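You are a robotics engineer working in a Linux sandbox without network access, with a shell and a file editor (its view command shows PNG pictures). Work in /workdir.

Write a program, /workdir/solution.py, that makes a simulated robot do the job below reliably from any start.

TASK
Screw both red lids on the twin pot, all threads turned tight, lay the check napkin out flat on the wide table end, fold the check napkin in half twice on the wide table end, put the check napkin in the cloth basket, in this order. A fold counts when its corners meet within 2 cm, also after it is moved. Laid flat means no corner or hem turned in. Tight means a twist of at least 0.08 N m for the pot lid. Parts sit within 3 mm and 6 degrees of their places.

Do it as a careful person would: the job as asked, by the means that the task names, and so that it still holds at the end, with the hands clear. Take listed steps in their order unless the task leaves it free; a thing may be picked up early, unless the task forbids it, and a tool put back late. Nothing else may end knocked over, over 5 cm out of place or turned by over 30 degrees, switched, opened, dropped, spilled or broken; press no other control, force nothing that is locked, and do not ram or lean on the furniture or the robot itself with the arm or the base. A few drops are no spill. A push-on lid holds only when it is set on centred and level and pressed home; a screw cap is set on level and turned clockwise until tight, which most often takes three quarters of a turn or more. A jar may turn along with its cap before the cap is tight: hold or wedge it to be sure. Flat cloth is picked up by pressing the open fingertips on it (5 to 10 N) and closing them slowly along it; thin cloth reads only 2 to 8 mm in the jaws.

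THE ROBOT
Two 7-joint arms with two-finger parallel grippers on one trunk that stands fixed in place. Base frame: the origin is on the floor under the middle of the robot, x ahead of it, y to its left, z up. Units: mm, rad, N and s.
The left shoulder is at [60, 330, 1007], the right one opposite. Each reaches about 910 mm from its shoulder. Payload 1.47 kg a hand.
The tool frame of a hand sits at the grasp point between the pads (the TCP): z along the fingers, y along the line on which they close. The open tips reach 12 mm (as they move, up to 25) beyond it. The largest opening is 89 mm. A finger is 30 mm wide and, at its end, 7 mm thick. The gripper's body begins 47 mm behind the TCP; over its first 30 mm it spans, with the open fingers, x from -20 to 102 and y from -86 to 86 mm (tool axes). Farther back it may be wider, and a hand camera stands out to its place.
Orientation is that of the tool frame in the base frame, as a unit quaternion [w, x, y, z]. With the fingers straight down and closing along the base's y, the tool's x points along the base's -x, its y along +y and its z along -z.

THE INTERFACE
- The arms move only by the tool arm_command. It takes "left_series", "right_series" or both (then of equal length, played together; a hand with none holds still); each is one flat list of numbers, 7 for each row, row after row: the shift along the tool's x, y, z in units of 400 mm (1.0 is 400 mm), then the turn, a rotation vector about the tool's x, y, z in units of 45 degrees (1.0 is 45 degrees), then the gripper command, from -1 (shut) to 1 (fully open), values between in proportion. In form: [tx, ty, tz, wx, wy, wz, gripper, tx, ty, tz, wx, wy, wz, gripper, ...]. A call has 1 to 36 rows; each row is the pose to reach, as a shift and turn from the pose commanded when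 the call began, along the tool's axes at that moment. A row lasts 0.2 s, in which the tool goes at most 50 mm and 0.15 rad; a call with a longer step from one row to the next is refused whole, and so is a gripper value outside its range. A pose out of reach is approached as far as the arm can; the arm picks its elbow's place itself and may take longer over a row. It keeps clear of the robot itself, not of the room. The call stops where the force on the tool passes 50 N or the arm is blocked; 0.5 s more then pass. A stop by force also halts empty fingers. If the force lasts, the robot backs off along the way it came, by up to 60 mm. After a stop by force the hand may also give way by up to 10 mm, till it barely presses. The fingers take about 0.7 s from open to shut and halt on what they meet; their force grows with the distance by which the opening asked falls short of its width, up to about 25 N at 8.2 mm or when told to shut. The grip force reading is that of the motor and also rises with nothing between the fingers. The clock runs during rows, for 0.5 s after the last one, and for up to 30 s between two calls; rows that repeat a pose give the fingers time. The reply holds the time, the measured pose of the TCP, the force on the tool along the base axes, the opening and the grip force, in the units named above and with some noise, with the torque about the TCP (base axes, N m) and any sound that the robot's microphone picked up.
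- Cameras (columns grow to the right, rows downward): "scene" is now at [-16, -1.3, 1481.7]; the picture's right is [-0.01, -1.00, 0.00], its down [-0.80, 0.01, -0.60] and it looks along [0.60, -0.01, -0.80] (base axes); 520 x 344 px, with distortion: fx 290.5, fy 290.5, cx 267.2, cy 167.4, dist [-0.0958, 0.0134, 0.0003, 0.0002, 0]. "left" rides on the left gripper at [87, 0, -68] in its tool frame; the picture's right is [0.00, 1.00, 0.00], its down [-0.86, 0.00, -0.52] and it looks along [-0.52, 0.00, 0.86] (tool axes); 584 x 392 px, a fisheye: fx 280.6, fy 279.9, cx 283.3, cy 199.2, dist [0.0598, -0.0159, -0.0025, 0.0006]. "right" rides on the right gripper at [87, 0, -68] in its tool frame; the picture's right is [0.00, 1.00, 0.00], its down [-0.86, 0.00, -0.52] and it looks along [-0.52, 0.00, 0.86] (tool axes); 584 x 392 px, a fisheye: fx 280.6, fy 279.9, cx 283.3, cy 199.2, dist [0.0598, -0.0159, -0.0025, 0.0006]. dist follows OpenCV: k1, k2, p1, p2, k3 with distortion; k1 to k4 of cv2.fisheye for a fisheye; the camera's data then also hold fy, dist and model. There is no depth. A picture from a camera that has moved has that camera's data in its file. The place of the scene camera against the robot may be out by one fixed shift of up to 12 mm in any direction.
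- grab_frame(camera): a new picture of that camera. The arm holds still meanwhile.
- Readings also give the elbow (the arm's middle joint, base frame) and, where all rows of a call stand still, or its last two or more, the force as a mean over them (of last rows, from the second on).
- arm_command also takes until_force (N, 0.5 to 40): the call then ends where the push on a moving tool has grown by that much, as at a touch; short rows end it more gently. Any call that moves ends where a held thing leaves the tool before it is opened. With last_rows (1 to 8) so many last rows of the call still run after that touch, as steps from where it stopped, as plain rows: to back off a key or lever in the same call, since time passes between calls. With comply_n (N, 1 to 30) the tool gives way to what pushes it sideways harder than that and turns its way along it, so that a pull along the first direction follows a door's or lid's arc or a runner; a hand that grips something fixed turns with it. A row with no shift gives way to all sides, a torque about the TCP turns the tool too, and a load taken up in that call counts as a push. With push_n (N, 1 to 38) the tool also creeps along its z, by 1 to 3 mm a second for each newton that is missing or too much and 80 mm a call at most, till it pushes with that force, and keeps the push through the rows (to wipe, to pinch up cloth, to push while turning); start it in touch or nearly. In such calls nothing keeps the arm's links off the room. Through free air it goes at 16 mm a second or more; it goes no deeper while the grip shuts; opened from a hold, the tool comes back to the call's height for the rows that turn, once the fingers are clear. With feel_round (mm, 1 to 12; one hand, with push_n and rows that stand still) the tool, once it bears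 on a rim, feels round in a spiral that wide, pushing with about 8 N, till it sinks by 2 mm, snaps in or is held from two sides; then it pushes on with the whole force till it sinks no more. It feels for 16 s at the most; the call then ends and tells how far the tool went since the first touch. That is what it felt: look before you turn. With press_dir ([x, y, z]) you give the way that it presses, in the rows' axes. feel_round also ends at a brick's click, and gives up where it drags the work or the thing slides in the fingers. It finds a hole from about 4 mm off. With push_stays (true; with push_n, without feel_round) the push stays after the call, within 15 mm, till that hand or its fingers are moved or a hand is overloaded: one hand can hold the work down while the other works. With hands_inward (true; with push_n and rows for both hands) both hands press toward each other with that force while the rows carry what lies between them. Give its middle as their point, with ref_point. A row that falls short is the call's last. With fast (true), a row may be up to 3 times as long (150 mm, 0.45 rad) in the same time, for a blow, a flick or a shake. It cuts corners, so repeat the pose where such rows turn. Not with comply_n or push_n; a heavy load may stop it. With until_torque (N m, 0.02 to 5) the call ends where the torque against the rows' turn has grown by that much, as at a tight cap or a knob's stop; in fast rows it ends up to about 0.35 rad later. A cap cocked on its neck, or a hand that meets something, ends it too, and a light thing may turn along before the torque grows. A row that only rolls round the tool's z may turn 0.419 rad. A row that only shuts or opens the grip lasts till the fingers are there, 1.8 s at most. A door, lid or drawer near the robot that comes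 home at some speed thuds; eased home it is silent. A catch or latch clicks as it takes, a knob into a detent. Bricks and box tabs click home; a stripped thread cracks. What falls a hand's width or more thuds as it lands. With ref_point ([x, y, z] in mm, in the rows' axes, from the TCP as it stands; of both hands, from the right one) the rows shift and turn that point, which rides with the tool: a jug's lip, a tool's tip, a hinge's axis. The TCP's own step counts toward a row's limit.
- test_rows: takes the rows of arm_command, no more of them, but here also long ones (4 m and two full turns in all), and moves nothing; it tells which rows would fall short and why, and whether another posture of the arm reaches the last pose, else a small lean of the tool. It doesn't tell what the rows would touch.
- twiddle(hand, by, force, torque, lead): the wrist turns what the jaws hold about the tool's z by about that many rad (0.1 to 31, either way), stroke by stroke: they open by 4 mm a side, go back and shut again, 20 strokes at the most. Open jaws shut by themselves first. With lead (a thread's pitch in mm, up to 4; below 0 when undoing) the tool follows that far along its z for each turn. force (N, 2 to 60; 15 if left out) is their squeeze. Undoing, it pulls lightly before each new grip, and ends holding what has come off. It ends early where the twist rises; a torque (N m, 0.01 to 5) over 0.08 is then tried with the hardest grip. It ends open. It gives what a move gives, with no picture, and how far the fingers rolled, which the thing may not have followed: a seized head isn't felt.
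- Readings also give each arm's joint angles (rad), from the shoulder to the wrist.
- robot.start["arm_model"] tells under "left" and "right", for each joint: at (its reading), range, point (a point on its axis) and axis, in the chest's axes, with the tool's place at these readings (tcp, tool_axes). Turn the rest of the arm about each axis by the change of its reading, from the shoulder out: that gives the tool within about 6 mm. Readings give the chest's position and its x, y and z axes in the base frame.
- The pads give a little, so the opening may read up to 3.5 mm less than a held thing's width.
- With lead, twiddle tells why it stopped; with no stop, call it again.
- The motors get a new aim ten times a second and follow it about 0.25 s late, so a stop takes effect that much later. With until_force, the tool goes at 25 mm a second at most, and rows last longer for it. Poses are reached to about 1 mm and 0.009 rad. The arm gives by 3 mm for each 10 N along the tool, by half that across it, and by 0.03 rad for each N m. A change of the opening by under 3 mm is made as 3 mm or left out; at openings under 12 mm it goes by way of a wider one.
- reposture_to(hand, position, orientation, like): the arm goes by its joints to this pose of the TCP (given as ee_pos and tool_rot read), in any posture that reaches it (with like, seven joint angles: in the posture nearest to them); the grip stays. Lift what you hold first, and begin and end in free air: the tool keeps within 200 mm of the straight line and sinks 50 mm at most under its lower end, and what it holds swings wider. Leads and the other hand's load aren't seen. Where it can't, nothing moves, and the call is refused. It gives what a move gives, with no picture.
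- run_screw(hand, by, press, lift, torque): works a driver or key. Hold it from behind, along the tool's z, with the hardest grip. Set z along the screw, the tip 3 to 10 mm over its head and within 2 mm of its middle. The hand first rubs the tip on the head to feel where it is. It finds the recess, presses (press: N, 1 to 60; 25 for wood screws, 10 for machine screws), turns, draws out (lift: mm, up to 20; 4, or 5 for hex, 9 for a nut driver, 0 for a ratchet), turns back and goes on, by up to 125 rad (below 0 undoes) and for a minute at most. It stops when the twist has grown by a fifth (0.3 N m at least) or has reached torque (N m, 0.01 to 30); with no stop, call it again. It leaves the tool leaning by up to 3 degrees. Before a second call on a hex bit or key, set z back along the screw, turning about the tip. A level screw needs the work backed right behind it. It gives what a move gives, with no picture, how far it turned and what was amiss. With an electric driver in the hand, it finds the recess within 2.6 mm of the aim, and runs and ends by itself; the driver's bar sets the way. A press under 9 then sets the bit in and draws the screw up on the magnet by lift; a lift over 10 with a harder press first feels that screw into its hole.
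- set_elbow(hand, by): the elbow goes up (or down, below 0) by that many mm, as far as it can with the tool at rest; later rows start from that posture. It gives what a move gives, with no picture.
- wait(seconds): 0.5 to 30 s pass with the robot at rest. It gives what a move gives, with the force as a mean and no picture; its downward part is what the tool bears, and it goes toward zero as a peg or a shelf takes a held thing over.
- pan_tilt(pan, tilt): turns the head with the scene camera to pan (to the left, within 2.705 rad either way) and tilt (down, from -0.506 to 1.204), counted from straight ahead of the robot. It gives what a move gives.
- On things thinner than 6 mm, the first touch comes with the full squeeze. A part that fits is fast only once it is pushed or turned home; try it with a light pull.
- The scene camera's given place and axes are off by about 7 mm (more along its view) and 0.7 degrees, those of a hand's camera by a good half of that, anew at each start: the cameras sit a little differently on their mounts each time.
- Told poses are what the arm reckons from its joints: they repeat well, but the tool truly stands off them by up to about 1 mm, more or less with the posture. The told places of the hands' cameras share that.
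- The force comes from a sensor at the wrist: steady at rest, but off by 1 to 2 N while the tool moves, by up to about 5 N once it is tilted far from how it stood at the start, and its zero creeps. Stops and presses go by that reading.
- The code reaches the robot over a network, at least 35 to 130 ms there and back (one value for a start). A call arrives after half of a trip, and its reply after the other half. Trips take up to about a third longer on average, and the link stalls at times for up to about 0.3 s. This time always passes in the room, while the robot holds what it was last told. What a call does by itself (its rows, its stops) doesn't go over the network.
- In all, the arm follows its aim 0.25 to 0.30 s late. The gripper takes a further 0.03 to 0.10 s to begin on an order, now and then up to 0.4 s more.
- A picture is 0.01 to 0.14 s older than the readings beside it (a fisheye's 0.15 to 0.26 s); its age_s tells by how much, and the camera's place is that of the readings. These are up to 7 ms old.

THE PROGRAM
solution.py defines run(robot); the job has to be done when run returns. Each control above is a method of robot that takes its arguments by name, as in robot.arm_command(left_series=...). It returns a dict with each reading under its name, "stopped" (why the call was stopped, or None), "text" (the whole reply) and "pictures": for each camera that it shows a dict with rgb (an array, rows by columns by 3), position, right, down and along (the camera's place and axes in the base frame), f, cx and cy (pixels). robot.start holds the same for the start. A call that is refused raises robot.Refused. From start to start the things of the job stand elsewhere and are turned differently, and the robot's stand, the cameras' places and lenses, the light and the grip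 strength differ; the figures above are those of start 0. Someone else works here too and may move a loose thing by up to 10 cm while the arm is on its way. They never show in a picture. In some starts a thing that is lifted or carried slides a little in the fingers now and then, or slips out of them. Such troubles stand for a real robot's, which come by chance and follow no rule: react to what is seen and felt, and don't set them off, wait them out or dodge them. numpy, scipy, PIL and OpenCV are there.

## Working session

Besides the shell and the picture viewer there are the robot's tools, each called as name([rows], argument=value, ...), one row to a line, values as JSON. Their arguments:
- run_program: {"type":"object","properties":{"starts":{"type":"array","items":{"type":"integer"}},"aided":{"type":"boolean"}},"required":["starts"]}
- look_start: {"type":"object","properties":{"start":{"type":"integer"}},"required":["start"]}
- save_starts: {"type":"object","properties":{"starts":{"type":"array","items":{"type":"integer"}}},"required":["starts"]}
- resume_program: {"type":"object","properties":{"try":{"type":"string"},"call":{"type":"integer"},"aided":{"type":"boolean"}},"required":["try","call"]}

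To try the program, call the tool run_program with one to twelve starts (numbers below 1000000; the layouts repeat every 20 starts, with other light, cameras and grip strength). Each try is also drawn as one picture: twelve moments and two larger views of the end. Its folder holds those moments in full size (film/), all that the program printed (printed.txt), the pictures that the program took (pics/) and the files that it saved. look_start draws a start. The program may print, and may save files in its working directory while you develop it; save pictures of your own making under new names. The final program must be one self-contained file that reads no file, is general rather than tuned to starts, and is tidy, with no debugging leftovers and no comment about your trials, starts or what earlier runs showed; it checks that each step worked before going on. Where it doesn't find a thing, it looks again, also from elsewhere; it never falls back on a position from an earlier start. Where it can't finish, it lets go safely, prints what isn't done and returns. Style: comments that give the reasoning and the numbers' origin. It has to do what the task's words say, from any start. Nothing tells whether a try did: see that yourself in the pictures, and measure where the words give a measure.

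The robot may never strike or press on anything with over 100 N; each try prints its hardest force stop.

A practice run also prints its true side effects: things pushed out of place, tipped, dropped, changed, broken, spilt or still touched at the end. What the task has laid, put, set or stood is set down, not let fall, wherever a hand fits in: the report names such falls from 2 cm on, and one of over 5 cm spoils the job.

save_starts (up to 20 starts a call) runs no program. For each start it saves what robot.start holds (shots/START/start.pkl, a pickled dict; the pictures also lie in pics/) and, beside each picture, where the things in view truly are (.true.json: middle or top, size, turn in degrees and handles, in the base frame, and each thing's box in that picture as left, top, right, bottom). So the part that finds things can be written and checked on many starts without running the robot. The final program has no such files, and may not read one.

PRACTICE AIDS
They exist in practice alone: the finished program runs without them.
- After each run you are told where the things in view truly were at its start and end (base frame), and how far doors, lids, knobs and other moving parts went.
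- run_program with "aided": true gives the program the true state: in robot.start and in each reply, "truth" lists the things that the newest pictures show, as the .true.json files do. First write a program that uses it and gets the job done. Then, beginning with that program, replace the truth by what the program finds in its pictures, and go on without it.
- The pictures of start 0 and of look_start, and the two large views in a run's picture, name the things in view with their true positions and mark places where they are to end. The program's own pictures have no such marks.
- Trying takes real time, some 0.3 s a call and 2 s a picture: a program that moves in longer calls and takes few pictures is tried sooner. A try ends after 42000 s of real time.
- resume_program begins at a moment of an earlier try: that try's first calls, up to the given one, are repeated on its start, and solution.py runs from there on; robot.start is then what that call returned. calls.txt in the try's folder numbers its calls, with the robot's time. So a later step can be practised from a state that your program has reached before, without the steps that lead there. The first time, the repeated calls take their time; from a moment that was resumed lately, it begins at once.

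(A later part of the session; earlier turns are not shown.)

View /tmp/m.png

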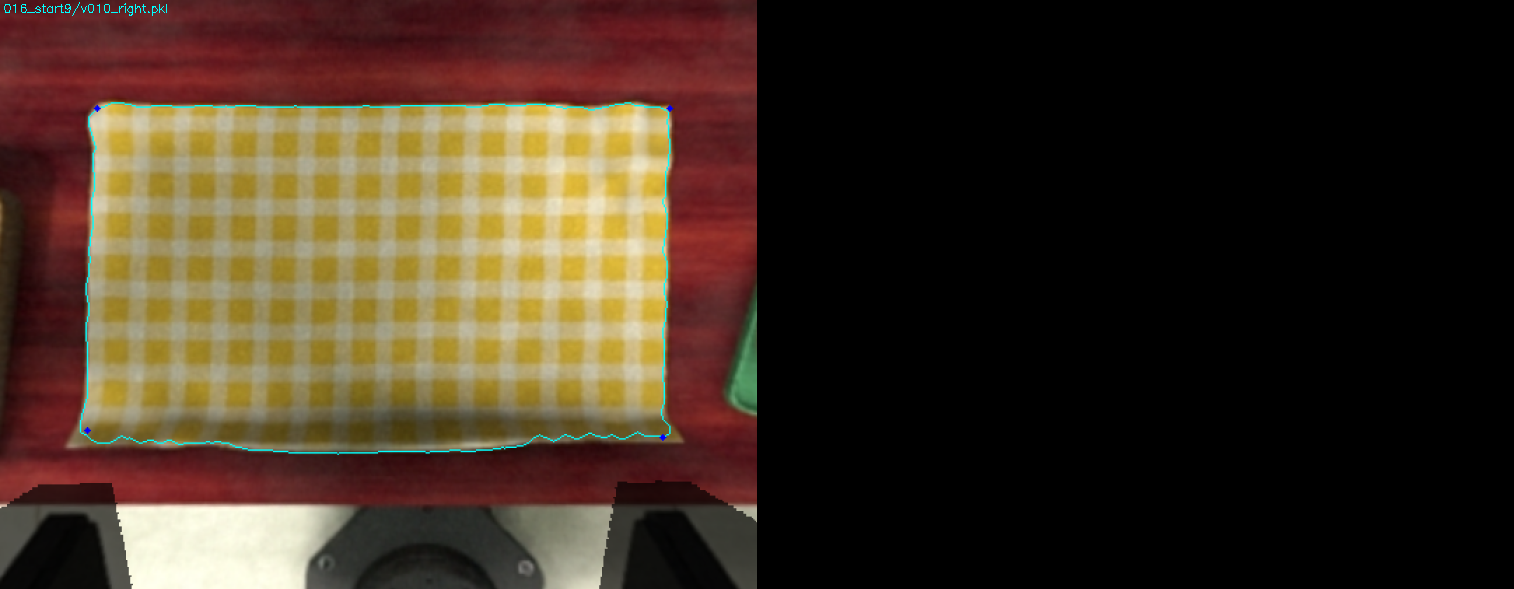

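```bash
cd /workdir && ls src dev runs && cat src/10_head.py src/20_camera.py src/30_body.py
```

```text
dev:
base.py
build.sh
cal.py
cal2.py
col.py
e1.py
e10.py
e2.py
e3.py
e4.py
e5.py
e6.py
e7.py
e8.py
e9.py
hook.py
lg.sh
mk.sh
mont.py
n1.py
n2.py
rb.sh
s1.py
sv.py
t.py
v.py

runs:
002_start0
003_start0
004_start0
004_start1
005_start0
006_start0
007_start0
008_start1
009_start1
010_start1
011_start1
012_start16
012_start2
012_start21
012_start33
012_start5
012_start9
013_start5
013_start9
014_start5
014_start9
015_start9
016_start9

src:
10_head.py
20_camera.py
30_body.py
35_survey.py
40_lidvision.py
50_napvision.py
60_spread.py
"""Screw the lids on the twin pot, then spread, fold and put away the check napkin.

Lengths are mm, angles degrees unless named otherwise; places are in the base frame.
"""
from contextlib import suppress
from dataclasses import dataclass, replace
from itertools import permutations

import cv2
import numpy as np
from scipy import ndimage
from scipy.optimize import least_squares
from scipy.spatial.transform import Rotation

# Sizes of the furniture and the things, as measured. Their places are always looked for.
TABLE_Z = 720.0                    # height of the table top
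TABLE_DEPTH = 360.0                # of the wide table end, front to back
TRAY_FLOOR, TRAY_HEIGHT = 4.0, 12.0
LID_RADIUS, LID_HEIGHT = 29.0, 14.0
RIM_RADIUS = 24.4                  # middle of the thin rim of a pot's neck
RIM_Z = TABLE_Z + TRAY_FLOOR + 70.0
NECK_SPACING = 82.0
BASKET_SIZE, BASKET_HEIGHT, BASKET_FLOOR = np.array([260.0, 200.0]), 35.0, 4.0
LONG, SHORT = 410.0, 273.0         # the napkin's hems
DIAGONAL = float(np.hypot(LONG, SHORT))

# The robot.
SIDE = {"left": 1, "right": -1}    # sign of y on that hand's side
OTHER = {"left": "right", "right": "left"}
OPEN = 89.0
TIP = 25.0                         # the fingertips lie this far past the TCP up to 60 mm of opening
FINGER_WIDTH, FINGER_THICKNESS = 30.0, 7.0


class Setback(Exception):
    """A step did not work; the caller looks again and retries."""


def unit(vector):
    vector = np.asarray(vector, float)
    return vector / np.linalg.norm(vector)


def heading(angle):
    """Level unit vector(s) at that angle from the base's x."""
    angle = np.radians(angle)
    return np.stack([np.cos(angle), np.sin(angle)], -1)


def bearing(vector):
    return float(np.degrees(np.arctan2(vector[1], vector[0])))


def across(vector):
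    """The level vector a quarter turn to the left."""
    return np.array([-vector[1], vector[0]])


def distance(a, b):
    return float(np.linalg.norm(np.subtract(a, b)))


def above(place, height):
    """The point that high over the table top."""
    return np.array([place[0], place[1], TABLE_Z + height])


# ---------------------------------------------------------------- cameras

# A hand camera's nominal mount in the tool frame: its place, and its right, down and along.
MOUNT_PLACE = np.array([87.0, 0.0, -68.0])
MOUNT_PITCH = 31.2
MOUNT_AXES = Rotation.from_euler("y", -MOUNT_PITCH, degrees=True).apply([[0, 1, 0], [-1, 0, 0], [0, 0, 1]])


class View:
    """A picture with its lens and the camera's place."""

    def __init__(self, picture, place=None, axes=None):
        self.rgb = picture["rgb"]
        self.place = np.array(picture["position"] if place is None else place, float)
        self.axes = np.array([picture[k] for k in ("right", "down", "along")] if axes is None else axes, float)
        self.focal = np.array([picture["f"], picture.get("fy", picture["f"])])
        self.centre = np.array([picture["cx"], picture["cy"]])
        self.dist = np.array(picture["dist"], float)
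        self.fisheye = picture["model"] == "fisheye"
        # Pixels that show the room. The fisheye goes dark 310 px from its centre.
        rows, columns = np.indices(self.rgb.shape[:2])
        self.clear = (np.hypot(columns - self.centre[0], rows - self.centre[1]) < 310).astype(np.uint8)

    def project(self, points):
        x, y, z = np.moveaxis((np.asarray(points, float) - self.place) @ self.axes.T, -1, 0)
        k = self.dist
        if self.fisheye:
            radius = np.hypot(x, y) + 1e-9
            angle = np.arctan2(radius, z)
            scale = angle * np.polyval([k[3], k[2], k[1], k[0], 1], angle ** 2) / radius
            u, v = x * scale, y * scale
        else:
            x, y = x / np.maximum(z, 1e-3), y / np.maximum(z, 1e-3)
            r2 = x * x + y * y
            scale = np.polyval([k[4], k[1], k[0], 1], r2)
            u = x * scale + 2 * k[2] * x * y + k[3] * (r2 + 2 * x * x)
            v = y * scale + 2 * k[3] * x * y + k[2] * (r2 + 2 * y * y)
        return np.stack([u, v], -1) * self.focal + self.centre

    def sample(self, points):
        """Colours at a 2-D array of points, and whether each of them is in sight."""
        pixels = np.clip(self.project(points), -1e4, 1e4).astype(np.float32)
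        rgb = cv2.remap(self.rgb.astype(np.float32), pixels, None, cv2.INTER_LINEAR)
        return rgb, cv2.remap(self.clear, pixels, None, cv2.INTER_NEAREST) > 0

    def onto(self, points, z):
        """Where the sight lines through these points meet the level z."""
        rays = np.asarray(points, float) - self.place
        return (self.place + rays * (z - self.place[2]) / rays[..., 2:])[..., :2]


class Plan:
    """A view redrawn from straight above, true to scale for things on the level z."""

    def __init__(self, view, centre, half, z, cell=1.0):
        self.view, self.z, self.cell = view, z, cell
        half = np.broadcast_to(half, 2)
        self.origin = np.asarray(centre[:2], float) - half
        self.xy = self.origin + cell * np.moveaxis(np.indices((2 * half / cell).astype(int) + 1), 0, -1)
        self.rgb, self.seen = view.sample(np.dstack([self.xy, np.full(self.xy.shape[:2], z)]))
        # Log ratios to green depend little on light and shade, and a camera's cast shifts them
        # by under 0.08. (redness, blueness): table (1.0, 0.1), tray (-0.7, -0.4), basket
        # (0.2, -0.4), napkin from white (0, -0.1) to yellow (0.15, -0.9). The 4 tames dark noise.
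        logs = np.log(cv2.GaussianBlur(self.rgb, (0, 0), 0.8) + 4)
        self.redness, self.blueness = logs[..., 0] - logs[..., 1], logs[..., 2] - logs[..., 1]

    def index(self, places):
        return (np.asarray(places, float) - self.origin) / self.cell

    def at(self, layer, places):
        """A layer's values at these places; zero off the plan."""
        return ndimage.map_coordinates(layer.astype(np.float32), np.moveaxis(self.index(places), -1, 0), order=1)

    def inside(self, polygon):
        """Mask of the convex hull of these places."""
        mask = np.zeros(self.seen.shape, np.uint8)
        hull = cv2.convexHull(np.round(self.index(polygon)[:, ::-1]).astype(np.int32))
        return cv2.fillConvexPoly(mask, hull, 1) > 0

    def disc(self, diameter):
        size = 2 * int(diameter / self.cell / 2) + 1
        return cv2.getStructuringElement(cv2.MORPH_ELLIPSE, (size, size))

    def opened(self, mask, diameter):
        return cv2.morphologyEx(mask.astype(np.uint8), cv2.MORPH_OPEN, self.disc(diameter)) > 0

    def closed(self, mask, diameter):
        return cv2.morphologyEx(mask.astype(np.uint8), cv2.MORPH_CLOSE, self.disc(diameter)) > 0

    def grown(self, mask, by):
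        return cv2.dilate(mask.astype(np.uint8), self.disc(2 * by)) > 0

    def shrunk(self, mask, by):
        return ~self.grown(~mask, by)

    def mean(self, layer, weight, sigma):
        """A layer's local mean over the masked or weighted cells."""
        total, count = (cv2.GaussianBlur((weight * part).astype(np.float32), (0, 0), sigma / self.cell)
                        for part in (layer, 1))
        return total / (count + 1e-9)

    def area(self, mask):
        return float(mask.sum()) * self.cell ** 2


def best_patch(mask, weight=None):
    """The connected part of a mask that holds the most weight (or area)."""
    labels, count = ndimage.label(mask)
    if not count:
        return mask
    return labels == 1 + np.argmax(ndimage.sum(mask if weight is None else weight, labels, range(1, count + 1)))


def mounted_view(picture, error):
    """A hand camera's view in the tool frame; error is its mount's shift (mm) and turn (rad)."""
    return View(picture, MOUNT_PLACE + error[:3], Rotation.from_rotvec(error[3:]).apply(MOUNT_AXES))


def finger_outline(opening):
    """Points on the open fingers' silhouette, the edges' directions and a point inside (tool frame).

    The four edges of a finger: its end, the end and the rear side of its pad, and its back."""
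    face = opening / 2 + 1.3       # the pad's rounded border lies this far behind its face
    edges = [((15, face + 2, 11), (15, face + 5, 11), 4),
             ((12, face + 0.25, 12), (-10, face + 0.25, 12), 10),
             ((-15, face - 0.15, 8), (-15, face - 0.15, -14), 10),
             ((15, face + 7.5, 10), (15, face + 7.5, -1), 7)]
    rows = [np.array([point, unit(np.subtract(end, start)), (0, face + 2, 0)]) * [1, side, 1]
            for side in (1, -1) for start, end, count in edges for point in np.linspace(start, end, count)]
    return np.moveaxis(np.array(rows), 1, 0)


def find_finger_edges(picture, opening, error, search):
    """Where the fingers' outline shows in a picture: pixels, outward normals and which are good."""
    view = mounted_view(picture, error)
    points, directions, inner = finger_outline(opening)
    pixels = view.project(points)
    normals = (view.project(points + directions) - pixels)[:, ::-1] * [1, -1]
    normals /= np.linalg.norm(normals, axis=1, keepdims=True)
    normals *= np.sign(((pixels - view.project(inner)) * normals).sum(1))[:, None]
    # The fingers are dark and grey; everything behind them is brighter or more colourful.
    rgb = view.rgb.astype(np.float32)
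    vivid = ndimage.gaussian_filter(np.sqrt(2 * rgb.max(2) - rgb.min(2)), 0.7)

    def read(where):
        return ndimage.map_coordinates(vivid, [where[..., 1], where[..., 0]], order=1, mode="nearest")

    shifts = np.moveaxis(np.indices((2 * search + 1,) * 2) - search, 0, -1).reshape(-1, 1, 2)
    for finger in (points[:, 1] > 0, points[:, 1] < 0):
        tried, out = pixels[finger] + shifts, normals[finger]
        score = np.clip(read(tried + 1.5 * out) - read(tried - 1.5 * out), -1, 2)
        score -= 0.15 * np.clip(read(tried - 3 * out) - 8, 0, 9)
        pixels[finger] = tried[score.sum(1).argmax()]
    offsets = np.arange(-3, 3.01, 0.1)
    lines = pixels[:, None] + offsets[:, None] * normals[:, None]
    rise = read(lines + 0.8 * normals[:, None]) ** 2 - read(lines - 0.8 * normals[:, None]) ** 2
    best = rise.argmax(1)
    good = (rise.max(1) > 12) & (best > 0) & (best < len(offsets) - 1)
    return lines[np.arange(len(best)), best], normals, good


def mount_error(picture, opening):
    """How a hand camera really sits, from its own open fingers, and what share of their outline fits.

    Mounts are off by some 4 mm and 0.4 degrees (the weak priors), too much for a lid on its neck."""
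    error, points = np.zeros(6), finger_outline(opening)[0]
    for search in (24, 0):
        pixels, normals, good = find_finger_edges(picture, opening, error, search)

        def misfit(guess):
            gaps = ((mounted_view(picture, guess).project(points) - pixels) * normals).sum(1)
            return np.concatenate([good * gaps, guess[:3] / 4, guess[3:] / 0.005])

        error = least_squares(misfit, error, loss="cauchy", f_scale=0.5 + search / 8,
                              x_scale=[1, 1, 1, 0.005, 0.005, 0.005]).x
    return error, np.mean(good & (np.abs(misfit(error)[:len(good)]) < 0.7))

# ---------------------------------------------------------------- the arms

FINGERS_DOWN = Rotation.from_euler("y", 180, degrees=True)
ROW_SHIFT, ROW_TURN, ROW_ROLL, CALL_ROWS = 45.0, 7.8, 22.0, 36    # a little under the interface's limits
WRIST_BEHIND, WRIST_ASIDE = 247.0, 76.0    # the wrist's centre from the TCP, by the arm model
WRIST_REACH = 625.0                        # the straight arm has 649; the rest keeps the elbow bent


@dataclass(frozen=True)
class Pose:
    """Where a hand's fingertips are, and how it is turned and opened.

    At yaw 180 the jaws close along y and the camera is on the far side; the last joint allows
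    about 175 degrees either way of the arm's bearing plus 180, so yaw isn't wrapped. lean is a
    level vector: how many degrees the fingers point that way off straight down."""
    tip: np.ndarray
    yaw: float = 180.0
    lean: tuple = (0.0, 0.0)
    opening: float = 0.0

    @property
    def rotation(self):
        swing = Rotation.from_rotvec([self.lean[1], -self.lean[0], 0], degrees=True)
        return swing * Rotation.from_euler("z", self.yaw, degrees=True) * FINGERS_DOWN

    @property
    def tcp(self):
        return self.tip - self.rotation.apply([0, 0, TIP])

    def shifted(self, by):
        return replace(self, tip=self.tip + by)

    def toward(self, goal, share):
        def mix(a, b):
            return np.add(a, share * np.subtract(b, a))
        return Pose(mix(self.tip, goal.tip), float(mix(self.yaw, goal.yaw)), mix(self.lean, goal.lean),
                    float(mix(self.opening, goal.opening)))


def shoulder(hand):
    return np.array([60.0, 330.0 * SIDE[hand], 1007.0])


def parked(hand):
    """To the side, out of the other hand's and the head's way."""
    return Pose(above((350, 440 * SIDE[hand]), 240), opening=OPEN)


def arm_bearing(hand, place):
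    return bearing(np.subtract(place[:2], shoulder(hand)[:2]))


def within_reach(hand, pose):
    along = pose.rotation.apply([0, 0, 1])
    offset = pose.tcp - WRIST_BEHIND * along - shoulder(hand)
    aside = np.linalg.norm(np.cross(offset, along)) - WRIST_ASIDE
    return np.hypot(offset @ along, aside) <= WRIST_REACH


def leaning(hand, pose, direction=None):
    """The pose, leant along direction (else away from the shoulder) just enough to be reached."""
    direction = heading(arm_bearing(hand, pose.tip)) if direction is None else np.asarray(direction)
    for extra in range(0, 66, 2):
        leant = replace(pose, lean=np.add(pose.lean, extra * direction))
        if within_reach(hand, leant):
            return leant
    raise Setback("out of the arm's reach")


def jaw_yaw(closing, near):
    """Of the yaws at which the jaws close along that level vector, the one next to near."""
    yaw = bearing(closing) - 90
    return yaw + 180 * round((near - yaw) / 180)


class Body:
    """The robot in terms of fingertip poses, with its latest readings."""

    def __init__(self, robot):
        self.robot = robot
        self.readings = dict(robot.start)
        self.asked = {hand: min(self.opening(hand), OPEN) for hand in SIDE}
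        self.mount = {hand: np.zeros(6) for hand in SIDE}
        self.mount_fit = {hand: 0.0 for hand in SIDE}
        for hand in SIDE:
            if hand in robot.start["pictures"]:
                self.calibrate(hand, robot.start["pictures"][hand])

    def opening(self, hand):
        return self.readings[hand + "_opening"]

    def force(self, hand):
        return np.array(self.readings[hand + "_ft_force"])

    def twist(self, hand):
        """Torque that resists a clockwise turn about the vertical, N m."""
        return self.readings[hand + "_ft_torque"][2]

    def pose(self, hand):
        w, *xyz = self.readings[hand + "_tool_rot"]
        rotation = Rotation.from_quat([*xyz, w])
        along = rotation.apply([0, 0, 1])
        level = max(np.hypot(*along[:2]), 1e-9)
        lean = along[:2] / level * np.degrees(np.arctan2(level, -along[2]))
        tip = np.array(self.readings[hand + "_ee_pos"]) + TIP * along
        yaw = np.degrees((Pose(tip, 0.0, lean).rotation.inv() * rotation).as_rotvec() @ [0, 0, -1])
        # The last joint tells which full turn the yaw is in.
        rough = arm_bearing(hand, tip) + 180 + SIDE[hand] * np.degrees(self.readings[hand + "_joint angles"][6])
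        return Pose(tip, yaw + 360 * round((rough - yaw) / 360), lean, self.asked[hand])

    def move(self, paths, step=ROW_SHIFT, rows=1, rest=0, **options):
        """Take each hand through its list of poses, in step with the other.

        A leg has at least rows rows of at most step mm; rest rows then stand still. Returns whether
        a stop asked for in options came; any other stop is a Setback."""
        last = {hand: self.pose(hand) for hand in paths}
        series = {hand: [] for hand in paths}
        for leg in zip(*paths.values()):
            goals = dict(zip(paths, leg))
            count = max(rows, *(self.rows_needed(last[hand], goals[hand], step) for hand in paths))
            for hand in paths:
                series[hand] += [last[hand].toward(goals[hand], (i + 1) / count) for i in range(count)]
            last = goals
        for hand in paths:
            series[hand] += [last[hand]] * rest
        for first in range(0, len(next(iter(series.values()))), CALL_ROWS):
            parts = {hand: poses[first:first + CALL_ROWS] for hand, poses in series.items()}
            stopped = self.send(parts, options)
            if stopped and "as was asked" in stopped:
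                return True
            if stopped:
                raise Setback(stopped)
        return False

    @staticmethod
    def rows_needed(start, goal, step):
        shift, tilt = distance(start.tip, goal.tip), distance(start.lean, goal.lean)
        only_rolls = shift == 0 and tilt == 0
        turn = (abs(goal.yaw - start.yaw) + tilt) / (ROW_ROLL if only_rolls else ROW_TURN)
        return int(np.ceil(max(shift / step, turn)))

    def send(self, series, options):
        """One call of arm_command, its rows counted from where the tools stand."""
        arguments = {}
        for hand, poses in series.items():
            start = self.pose(hand)
            back = start.rotation.inv()
            rows = [[*back.apply(pose.tcp - start.tcp) / 400, *(back * pose.rotation).as_rotvec() / (np.pi / 4),
                     np.clip(2 * pose.opening / OPEN - 1, -1, 1)] for pose in poses]
            arguments[hand + "_series"] = np.round(rows, 6).ravel().tolist()
        try:
            reply = self.robot.arm_command(**arguments, **options)
        except self.robot.Refused as refusal:
            raise Setback(str(refusal)) from refusal
        self.readings.update(reply)
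        self.asked.update({hand: poses[-1].opening for hand, poses in series.items()})
        return reply["stopped"]

    def go(self, hand, *poses, **how):
        return self.move({hand: poses}, **how)

    def grip(self, hands, opening, **how):
        """Change the opening where the hands stand."""
        self.move({hand: [replace(self.pose(hand), opening=opening)] for hand in hands}, **how)

    def way_to(self, hand, goal):
        """Straight up from the table first, then on to the goal."""
        pose = self.pose(hand)
        return [leaning(hand, replace(pose, tip=above(pose.tip, max(pose.tip[2] - TABLE_Z, 110)))), goal]

    def park(self, *hands):
        paths = {hand: self.way_to(hand, parked(hand)) for hand in hands
                 if distance(self.pose(hand).tip, parked(hand).tip) > 20 or self.opening(hand) < OPEN - 2}
        if paths:
            self.move(paths)

    def raise_elbow(self, hand):
        """Over many moves the elbow wanders sideways, till it would be in the other arm's way."""
        offset = np.subtract(self.readings[hand + "_elbow"], shoulder(hand))[:2]
        if abs(offset @ across(heading(arm_bearing(hand, self.pose(hand).tip)))) > 110:
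            with suppress(self.robot.Refused):
                self.readings.update(self.robot.set_elbow(hand=hand, by=150))

    def picture(self, camera):
        return self.robot.grab_frame(camera=camera)["pictures"][camera]

    def calibrate(self, hand, picture):
        """Keep the best fit of the camera's mount; a finger before a dark ground fits badly."""
        if self.mount_fit[hand] < 0.9 and self.opening(hand) > OPEN - 2:
            error, fit = mount_error(picture, self.opening(hand))
            if fit > max(self.mount_fit[hand], 0.5):
                self.mount[hand], self.mount_fit[hand] = error, fit

    def look(self, hand):
        """The hand camera's view, placed by the calibrated mount, with the fingers masked out."""
        picture = self.picture(hand)
        self.calibrate(hand, picture)
        local = mounted_view(picture, self.mount[hand])
        tool = View(picture).axes.T @ MOUNT_AXES
        view = View(picture, self.readings[hand + "_ee_pos"] + tool @ local.place, local.axes @ tool.T)
        half = self.opening(hand) / 2
        end = TIP + 1 - 12 * (2 * half / OPEN) ** 3    # the tips draw back by 13 mm as they open
        for side in (1, -1):
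            corners = [(x, side * (half + y), z) for x in (-18, 18)
                       for y, z in ((-1, end), (11, end), (17, end - 16), (-1, -45), (50, -45))]
            cv2.fillConvexPoly(view.clear, cv2.convexHull(local.project(corners).astype(np.int32)), 0)
        return view

    def viewpoint(self, hand, target, height, yaw=180.0, lean=0.0):
        """A pose whose camera is that high over the target and has it in the picture's clear part.

        The fingers hide what lies over 11 degrees below the optical axis, so the target goes 12 above."""
        for extra in range(0, 60, 4):
            pose = Pose(np.zeros(3), yaw, lean * -heading(yaw) + extra * heading(arm_bearing(hand, target)), OPEN)
            sight = pose.rotation.apply(Rotation.from_euler("y", 12 - MOUNT_PITCH, degrees=True).apply([0, 0, 1]))
            camera = target + sight * height / sight[2]
            pose = pose.shifted(camera - pose.tcp - pose.rotation.apply(MOUNT_PLACE))
            if within_reach(hand, pose):
                return pose
        raise Setback("no viewpoint within reach")

    def look_at(self, hand, target, height, yaw=180.0, lean=0.0, alone=False):
        """A view of the target from a viewpoint; if alone, the other hand parks meanwhile."""
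        paths = {hand: self.way_to(hand, self.viewpoint(hand, target, height, yaw, lean))}
        if alone:
            paths[OTHER[hand]] = self.way_to(OTHER[hand], parked(OTHER[hand]))
        # Two rows of rest: the arm lags 0.3 s and the picture another 0.25 s.
        self.move(paths, rest=2)
        view = self.look(hand)
        self.raise_elbow(hand)
        return view
```

```bash
cd /workdir && cat src/35_survey.py src/50_napvision.py src/60_spread.py
```

```text
# ---------------------------------------------------------------- seeing the table

def pale(plan):
    """Cells of the napkin's or the basket's colours: neither red, green, blue nor black."""
    return plan.seen & (np.abs(plan.redness - 0.07) < 0.3) & (plan.blueness < 0.12) & (plan.rgb[..., 1] > 28)


def cloth_mask(plan):
    """The cells that show the napkin; none if it isn't in view."""
    light = pale(plan)
    inner = plan.shrunk(light, 3)
    # The checks swing the blueness by 0.05 to 0.2 (root mean square), the basket's weave by under 0.02.
    swing = plan.mean(plan.blueness, inner, 2) - plan.mean(plan.blueness, inner, 10)
    yellow = inner & (plan.blueness < -0.45) & (swing < -0.04) & (plan.mean(swing ** 2, inner, 10) > 0.06 ** 2)
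    if plan.area(yellow) < 300:
        return np.zeros_like(light)
    # The napkin's white and yellow share one tint, and the basket's is 0.09 redder. The blurred
    # border with the table is redder too, so it is taken back in afterward.
    tint = plan.redness + 0.16 * plan.blueness
    own = light & (plan.mean(tint, light, 1.5) < np.median(tint[yellow]) + 0.045)
    # No part of the napkin is farther than a check and a half from yellow, unlike floor and robot.
    own = plan.opened(own & plan.grown(yellow, 22), 5)
    return ndimage.binary_fill_holes(best_patch(plan.closed(light & plan.grown(own, 3), 4), yellow))


def footprint(plan, mask, height):
    """The outline on the table of an upright thing that high, from its silhouette in a plan."""
    low = cv2.convexHull(plan.xy[mask].astype(np.float32))[:, 0]
    high = plan.view.onto(np.column_stack([low, np.full(len(low), plan.z)]), plan.z + height)
    _, shared = cv2.intersectConvexConvex(low, high.astype(np.float32))
    return (low if shared is None else shared[:, 0]).astype(float)


@dataclass
class Layout:
    """What stands where on the table: the tray toward the right hand, the basket toward the left."""
    front: float           # x of the table's front edge
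    tray: np.ndarray       # footprints
    basket: np.ndarray

    @property
    def gap(self):
        return self.basket[:, 1].min() - self.tray[:, 1].max()

    def spot(self, behind, aside=0.0):
        """The place that far behind the front edge and to the left of the gap's middle."""
        return np.array([self.front + behind, self.tray[:, 1].max() + self.gap / 2 + aside])


def survey(view, centre, half):
    """The layout as one view shows it."""
    plan = Plan(view, centre, half, TABLE_Z, 2.0)
    wood = plan.opened(plan.seen & (plan.redness > 0.6), 12)
    if plan.area(wood) < 200 * 200:
        raise Setback("the table is not in view")
    # The lower third of the columns' first wood: fingers or cloth hide the edge in some of them.
    front = np.percentile(plan.xy[wood.argmax(0), 0, 0][wood.any(0)], 35)
    top = plan.inside(plan.xy[wood]) & (np.abs(plan.xy[..., 0] - front - TABLE_DEPTH / 2) < TABLE_DEPTH / 2 + 15)
    green = plan.opened(top & plan.seen & (plan.redness < -0.3) & (plan.blueness < -0.1), 4)
    green &= best_patch(plan.closed(green, 90))    # the pot, 72 wide, splits the tray in two
    tan = best_patch(plan.opened(top & pale(plan) & (plan.blueness < -0.22) & ~plan.grown(cloth_mask(plan), 6), 24))
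    if plan.area(green) < 70 * 70 or plan.area(tan) < 100 * 100:
        raise Setback("the tray or the basket is not in view")
    return Layout(float(front), footprint(plan, green, TRAY_HEIGHT), footprint(plan, tan, BASKET_HEIGHT))


# ---------------------------------------------------------------- seeing the napkin

PINCH = 32.0    # opening before a pinch: it gathers a pleat half as high


class Napkin:
    """The napkin's outline as one view shows it."""

    def __init__(self, view, centre, half, height=2.0):
        self.plan = Plan(view, centre, half, TABLE_Z + height)
        self.mask = cloth_mask(self.plan)
        self.area = self.plan.area(self.mask)
        if self.area < 50 * 50:
            raise Setback("the napkin is not in view")
        contour = max(cv2.findContours(self.mask.astype(np.uint8), cv2.RETR_EXTERNAL, cv2.CHAIN_APPROX_NONE)[0], key=len)
        self.outline = self.plan.xy[contour[:, 0, 1], contour[:, 0, 0]]
        self.middle = self.plan.xy[self.mask].mean(0)

    def extreme(self, direction):
        return self.outline[(self.outline @ direction).argmax()]

    def tips(self):
        """The outline's pointed places, sharpest first: a free corner has a quarter of cloth round it."""
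        share = self.plan.at(self.plan.mean(self.mask | ~self.plan.seen, np.ones_like(self.mask), 7), self.outline)
        found = []
        for place in self.outline[np.argsort(share)]:
            if all(distance(place, other) > 45 for other in found):
                found.append(place)
        return found

    def corners(self):
        """Where the outline's four straight sides meet: near left, near right, far right, far left."""
        box = cv2.boxPoints(cv2.minAreaRect(self.outline.astype(np.float32))).astype(float)
        box = box[np.argsort([-bearing(corner - box.mean(0)) % 360 for corner in box])][[2, 1, 0, 3]]
        lines = []
        for start, end, opposite in zip(box, np.roll(box, -1, 0), np.roll(box, -2, 0)):
            along = (self.outline - start) @ (end - start) / distance(start, end) ** 2
            inward = (self.outline - end) @ (opposite - end) / distance(opposite, end) ** 2
            side = self.outline[(np.abs(along - 0.5) < 0.42) & (inward < 0.4)]
            if len(side) < 20:
                return box
            line = cv2.fitLine(side.astype(np.float32), cv2.DIST_HUBER, 1.0, 0.01, 0.01).ravel()
            lines.append([*across(line[:2]), across(line[:2]) @ line[2:]])
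        pairs = np.stack([np.roll(lines, 1, 0), lines], 1)
        return np.linalg.solve(pairs[..., :2], pairs[..., 2:])[..., 0]

    def aligned(self, direction):
        """A layer that is 1 where the checks run along and across that direction, -1 where aslant."""
        plan, inner = self.plan, self.plan.shrunk(self.mask, 3)
        slopes = np.gradient(plan.mean(plan.blueness, inner, 1.5))
        # Four times the angle makes the four sides of a check alike.
        angle = 4 * (np.arctan2(slopes[1], slopes[0]) - np.radians(bearing(direction)))
        cosine, sine = (plan.mean(part(angle), np.hypot(*slopes) ** 2 * inner, 10) for part in (np.cos, np.sin))
        # On flat cloth the slopes agree by 0.3; where they agree by less, the direction counts less.
        return self.mask * cosine / np.maximum(np.hypot(cosine, sine), 0.2)

    def near_hem(self):
        """The ends, by hand, of a long hem that faces the robot and lies on top; or None.

        Behind such a hem the checks run along it all the way, unlike behind a crease or under a flap."""
        best, tips = (0.25, None), self.tips()[:7]
        for left, right in permutations(tips, 2):
            along = unit(left - right)
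            if LONG - 80 < distance(left, right) < LONG + 15 and along[1] > 0.65:
                line, out = np.linspace(right, left, 24)[2:-2], across(along)
                # Cloth in front of the line, or a wrong length, speaks against it.
                score = (self.plan.at(self.aligned(along), line - 24 * out).mean()
                         - 0.5 * self.plan.at(self.mask, line + 35 * out).mean() - abs(distance(left, right) - LONG) / 400)
                best = max(best, (score, {"left": left, "right": right}), key=lambda option: option[0])
        return best[1]

    def gap_to(self, place):
        return float(np.linalg.norm(self.outline - place, axis=1).min())

    def pinch_near(self, hand, goal, closings, yaw_near):
        """The pinch nearest to goal, along one of these directions, with both fingertips wholly on cloth."""
        places = goal + np.moveaxis(np.mgrid[-70:71:2, -70:71:2], 0, -1).reshape(-1, 2)
        cloth, options = self.plan.shrunk(self.mask, 2), []
        for closing in closings:
            pads = np.array([side * (PINCH / 2 + depth) * closing + width * across(closing) for side in (1, -1)
                             for depth in (0, FINGER_THICKNESS) for width in np.linspace(-0.5, 0.5, 5) * FINGER_WIDTH])
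            fits = places[self.plan.at(cloth, places[:, None] + pads).min(1) > 0.5]
            if len(fits):
                place = fits[np.linalg.norm(fits - goal, axis=1).argmin()]
                pose = pinch_pose(hand, place, closing, yaw_near)
                if pose:
                    # A leaning finger holds with its corner only: 3 degrees count as a millimetre.
                    options.append((distance(place, goal) + np.hypot(*pose.lean) / 3, pose))
        if not options:
            raise Setback("no place to pinch the napkin")
        return min(options, key=lambda option: option[0])[1]


def pinch_pose(hand, place, closing, yaw_near, opening=PINCH):
    """The hand on the table at that place, or None if out of reach.

    Both fingertips must touch, so the hand may lean only about the line on which they close."""
    outward = across(closing) * np.sign(across(closing) @ heading(arm_bearing(hand, place)))
    for lean in range(0, 42, 2):
        height = FINGER_WIDTH / 2 * np.sin(np.radians(lean))
        pose = Pose(above(place, height), jaw_yaw(closing, yaw_near), lean * outward, opening)
        if within_reach(hand, pose):
            return pose
    return None


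# ---------------------------------------------------------------- spreading the napkin

AHEAD = np.array([1.0, 0.0])
ANY_WAY = heading(np.arange(0, 180, 15))
HELD = 0.7          # the jaws read 1.6 or more with cloth between them, and 0 without
NEAR_HEM = 25.0     # where the spread napkin begins, behind the table's front edge


def overview(body, layout, hand="right"):
    """The layout and the napkin, from high over the gap."""
    centre = layout.spot(TABLE_DEPTH / 2 - 15)
    view = body.look_at(hand, above(centre, 0), 420, lean=20, alone=True)
    return survey(view, centre, (260, 520)), Napkin(view, centre, (250, 340))


def close_look(body, hand, place, yaw=180.0, height=230):
    """The napkin round that place, from straight above so that raised cloth isn't seen displaced."""
    return Napkin(body.look_at(hand, above(place, 0), height, yaw, lean=12), place, 170)


def check_held(body, *hands):
    if any(body.opening(hand) < HELD for hand in hands):
        raise Setback("the napkin is not in the fingers")


def pinch(body, poses, force=6):
    """Press the open fingertips on the cloth and close them slowly along it."""
    body.move({hand: [leaning(hand, pose.shifted([0, 0, 75])), pose.shifted([0, 0, 22]), pose.shifted([0, 0, 5])]
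               for hand, pose in poses.items()}, rows=2)
    body.move({hand: [body.pose(hand), replace(body.pose(hand), opening=0)] for hand in poses}, rows=5, push_n=force)
    check_held(body, *poses)


def carried(body, hand, place, height, yaw=None):
    """The hand with its fingertips there, upright or leaning ahead as far as reach demands."""
    pose = replace(body.pose(hand), tip=above(place, height), lean=(0.0, 0.0))
    return leaning(hand, pose if yaw is None else replace(pose, yaw=yaw), AHEAD)


def carry_both(body, layout, span, stations, yaws=None, aside=0.0, **how):
    """Take both hands, span apart, through stations of (distance behind the front edge, height)."""
    body.move({hand: [carried(body, hand, layout.spot(behind, aside + side * span / 2), height, (yaws or {}).get(hand))
                      for behind, height in stations] for hand, side in SIDE.items()}, **how)
    check_held(body, *SIDE)


def hand_span(body):
    return distance(body.pose("left").tip, body.pose("right").tip)


def stretch(body, layout, behind, height, most):
    """Draw the hands apart till the cloth is taut; returns how far apart they then are."""
    carry_both(body, layout, most, [(behind, height)], step=5, until_force=1.5)
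    return hand_span(body)


def let_go(body, *hands, away=(0.0, 0.0)):
    """Open just enough to free the pleat, and rise off it."""
    body.grip(hands, PINCH + 14)
    body.move({hand: [leaning(hand, body.pose(hand).shifted([*away, 60]))] for hand in hands}, step=25)


def trail(body, layout, holder):
    """Hang the napkin from one hand and lower it sideways, so that its lowest corner lies out free."""
    rise = leaning(holder, body.pose(holder).shifted([0, 0, 120]))
    hanging, grazing, lowered = (
        leaning(holder, Pose(above(layout.spot(100, aside * SIDE[holder]), height), rise.yaw))
        for aside, height in ((-150, DIAGONAL), (-10, DIAGONAL - 65), (230, 270)))
    body.go(holder, rise, hanging, rest=2)
    # The corner first only grazes the table and so bends back; lowered steeply it would tuck under.
    body.go(holder, grazing, lowered, step=30)
    check_held(body, holder)


def take_diagonal(body, layout, tip):
    """From a pinch near that place, end with two opposite corners stretched between the hands."""
    holder = "left" if tip[1] > layout.spot(0)[1] else "right"
    body.park(OTHER[holder])
    napkin = close_look(body, holder, tip)
    tip = min(napkin.tips()[:4], key=lambda place: distance(place, tip))
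    pinch(body, {holder: napkin.pinch_near(holder, tip, ANY_WAY, 180 + arm_bearing(holder, tip))})
    # What hangs lowest is always a corner, and from a corner it is the opposite one.
    for _ in range(3):
        free = OTHER[holder]
        trail(body, layout, holder)
        napkin = close_look(body, free, layout.spot(100, 40 * SIDE[free]))
        tip = napkin.extreme([0, SIDE[free]])
        pinch(body, {free: napkin.pinch_near(free, tip, ANY_WAY, 180 + arm_bearing(free, tip))})
        carry_both(body, layout, hand_span(body), [(100, 270)], step=35)
        # The pinches lie up to 40 mm in from the corners; along a hem the span would be under LONG - 20.
        if stretch(body, layout, 100, 270, DIAGONAL) > DIAGONAL - 85:
            return
        body.grip([holder], PINCH)
        body.park(holder)
        holder = free
    raise Setback("found no two opposite corners")


def lay_diagonal(body, layout):
    """Draw the stretched diagonal over the table's front edge, so that the other corners end up flat."""
    # The right hand keeps inside the gap, off the pot; the left may pass over the low basket.
    span = hand_span(body) - 12
    carry_both(body, layout, span, [(-35, 260), (-35, 120), (200, 80)],
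               aside=max(0, (span - layout.gap) / 2 + 45), step=28)
    carry_both(body, layout, min(span, layout.gap - 70), [(225, 15)], step=22)
    let_go(body, *SIDE)


def take_hem(body, layout, napkin, ends, behind):
    """Pinch both ends of a long hem and hang the napkin from it, taut, that far behind the front edge."""
    along = unit(ends["left"] - ends["right"])
    poses = {}
    for hand, end in ends.items():
        # Best is a pleat along the hem; a narrow or distant tip may not allow that.
        square = heading(bearing(across(along)) + np.array([0, -10, 10]))
        for closings in (square, ANY_WAY):
            with suppress(Setback):
                poses[hand] = napkin.pinch_near(hand, end, closings, 180 + 70 * SIDE[hand])
                if distance(poses[hand].tip[:2], end) < 40 and np.hypot(*poses[hand].lean) < 25:
                    break
    if len(poses) < 2:
        raise Setback("no place to pinch the hem")
    pinch(body, poses)
    # The hands turn as the hem does, so that the cloth isn't twisted.
    yaws = {hand: pose.yaw + 90 - bearing(along) for hand, pose in poses.items()}
    carry_both(body, layout, hand_span(body) - 10, [(130, 170), (behind, SHORT + 15)], yaws, step=35)
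    if stretch(body, layout, behind, SHORT + 15, LONG + 10) < LONG - 110:
        raise Setback("the hands don't hold a long hem")


def lay_ahead(body, layout):
    """Draw the hanging napkin over the table's front edge, which smooths it, and set its hem down."""
    far = NEAR_HEM + SHORT - 15
    carry_both(body, layout, hand_span(body) - 8, [(-25, 225), (far - 35, 40), (far, 8)], step=22)
    let_go(body, *SIDE, away=(15, 0))


def lay_back(body, layout):
    """Draw the hanging napkin toward the robot and set its hem down by the front edge."""
    carry_both(body, layout, hand_span(body) - 6, [(275, 225), (110, 60), (NEAR_HEM + 30, 24)], step=22)
    let_go(body, *SIDE)
```

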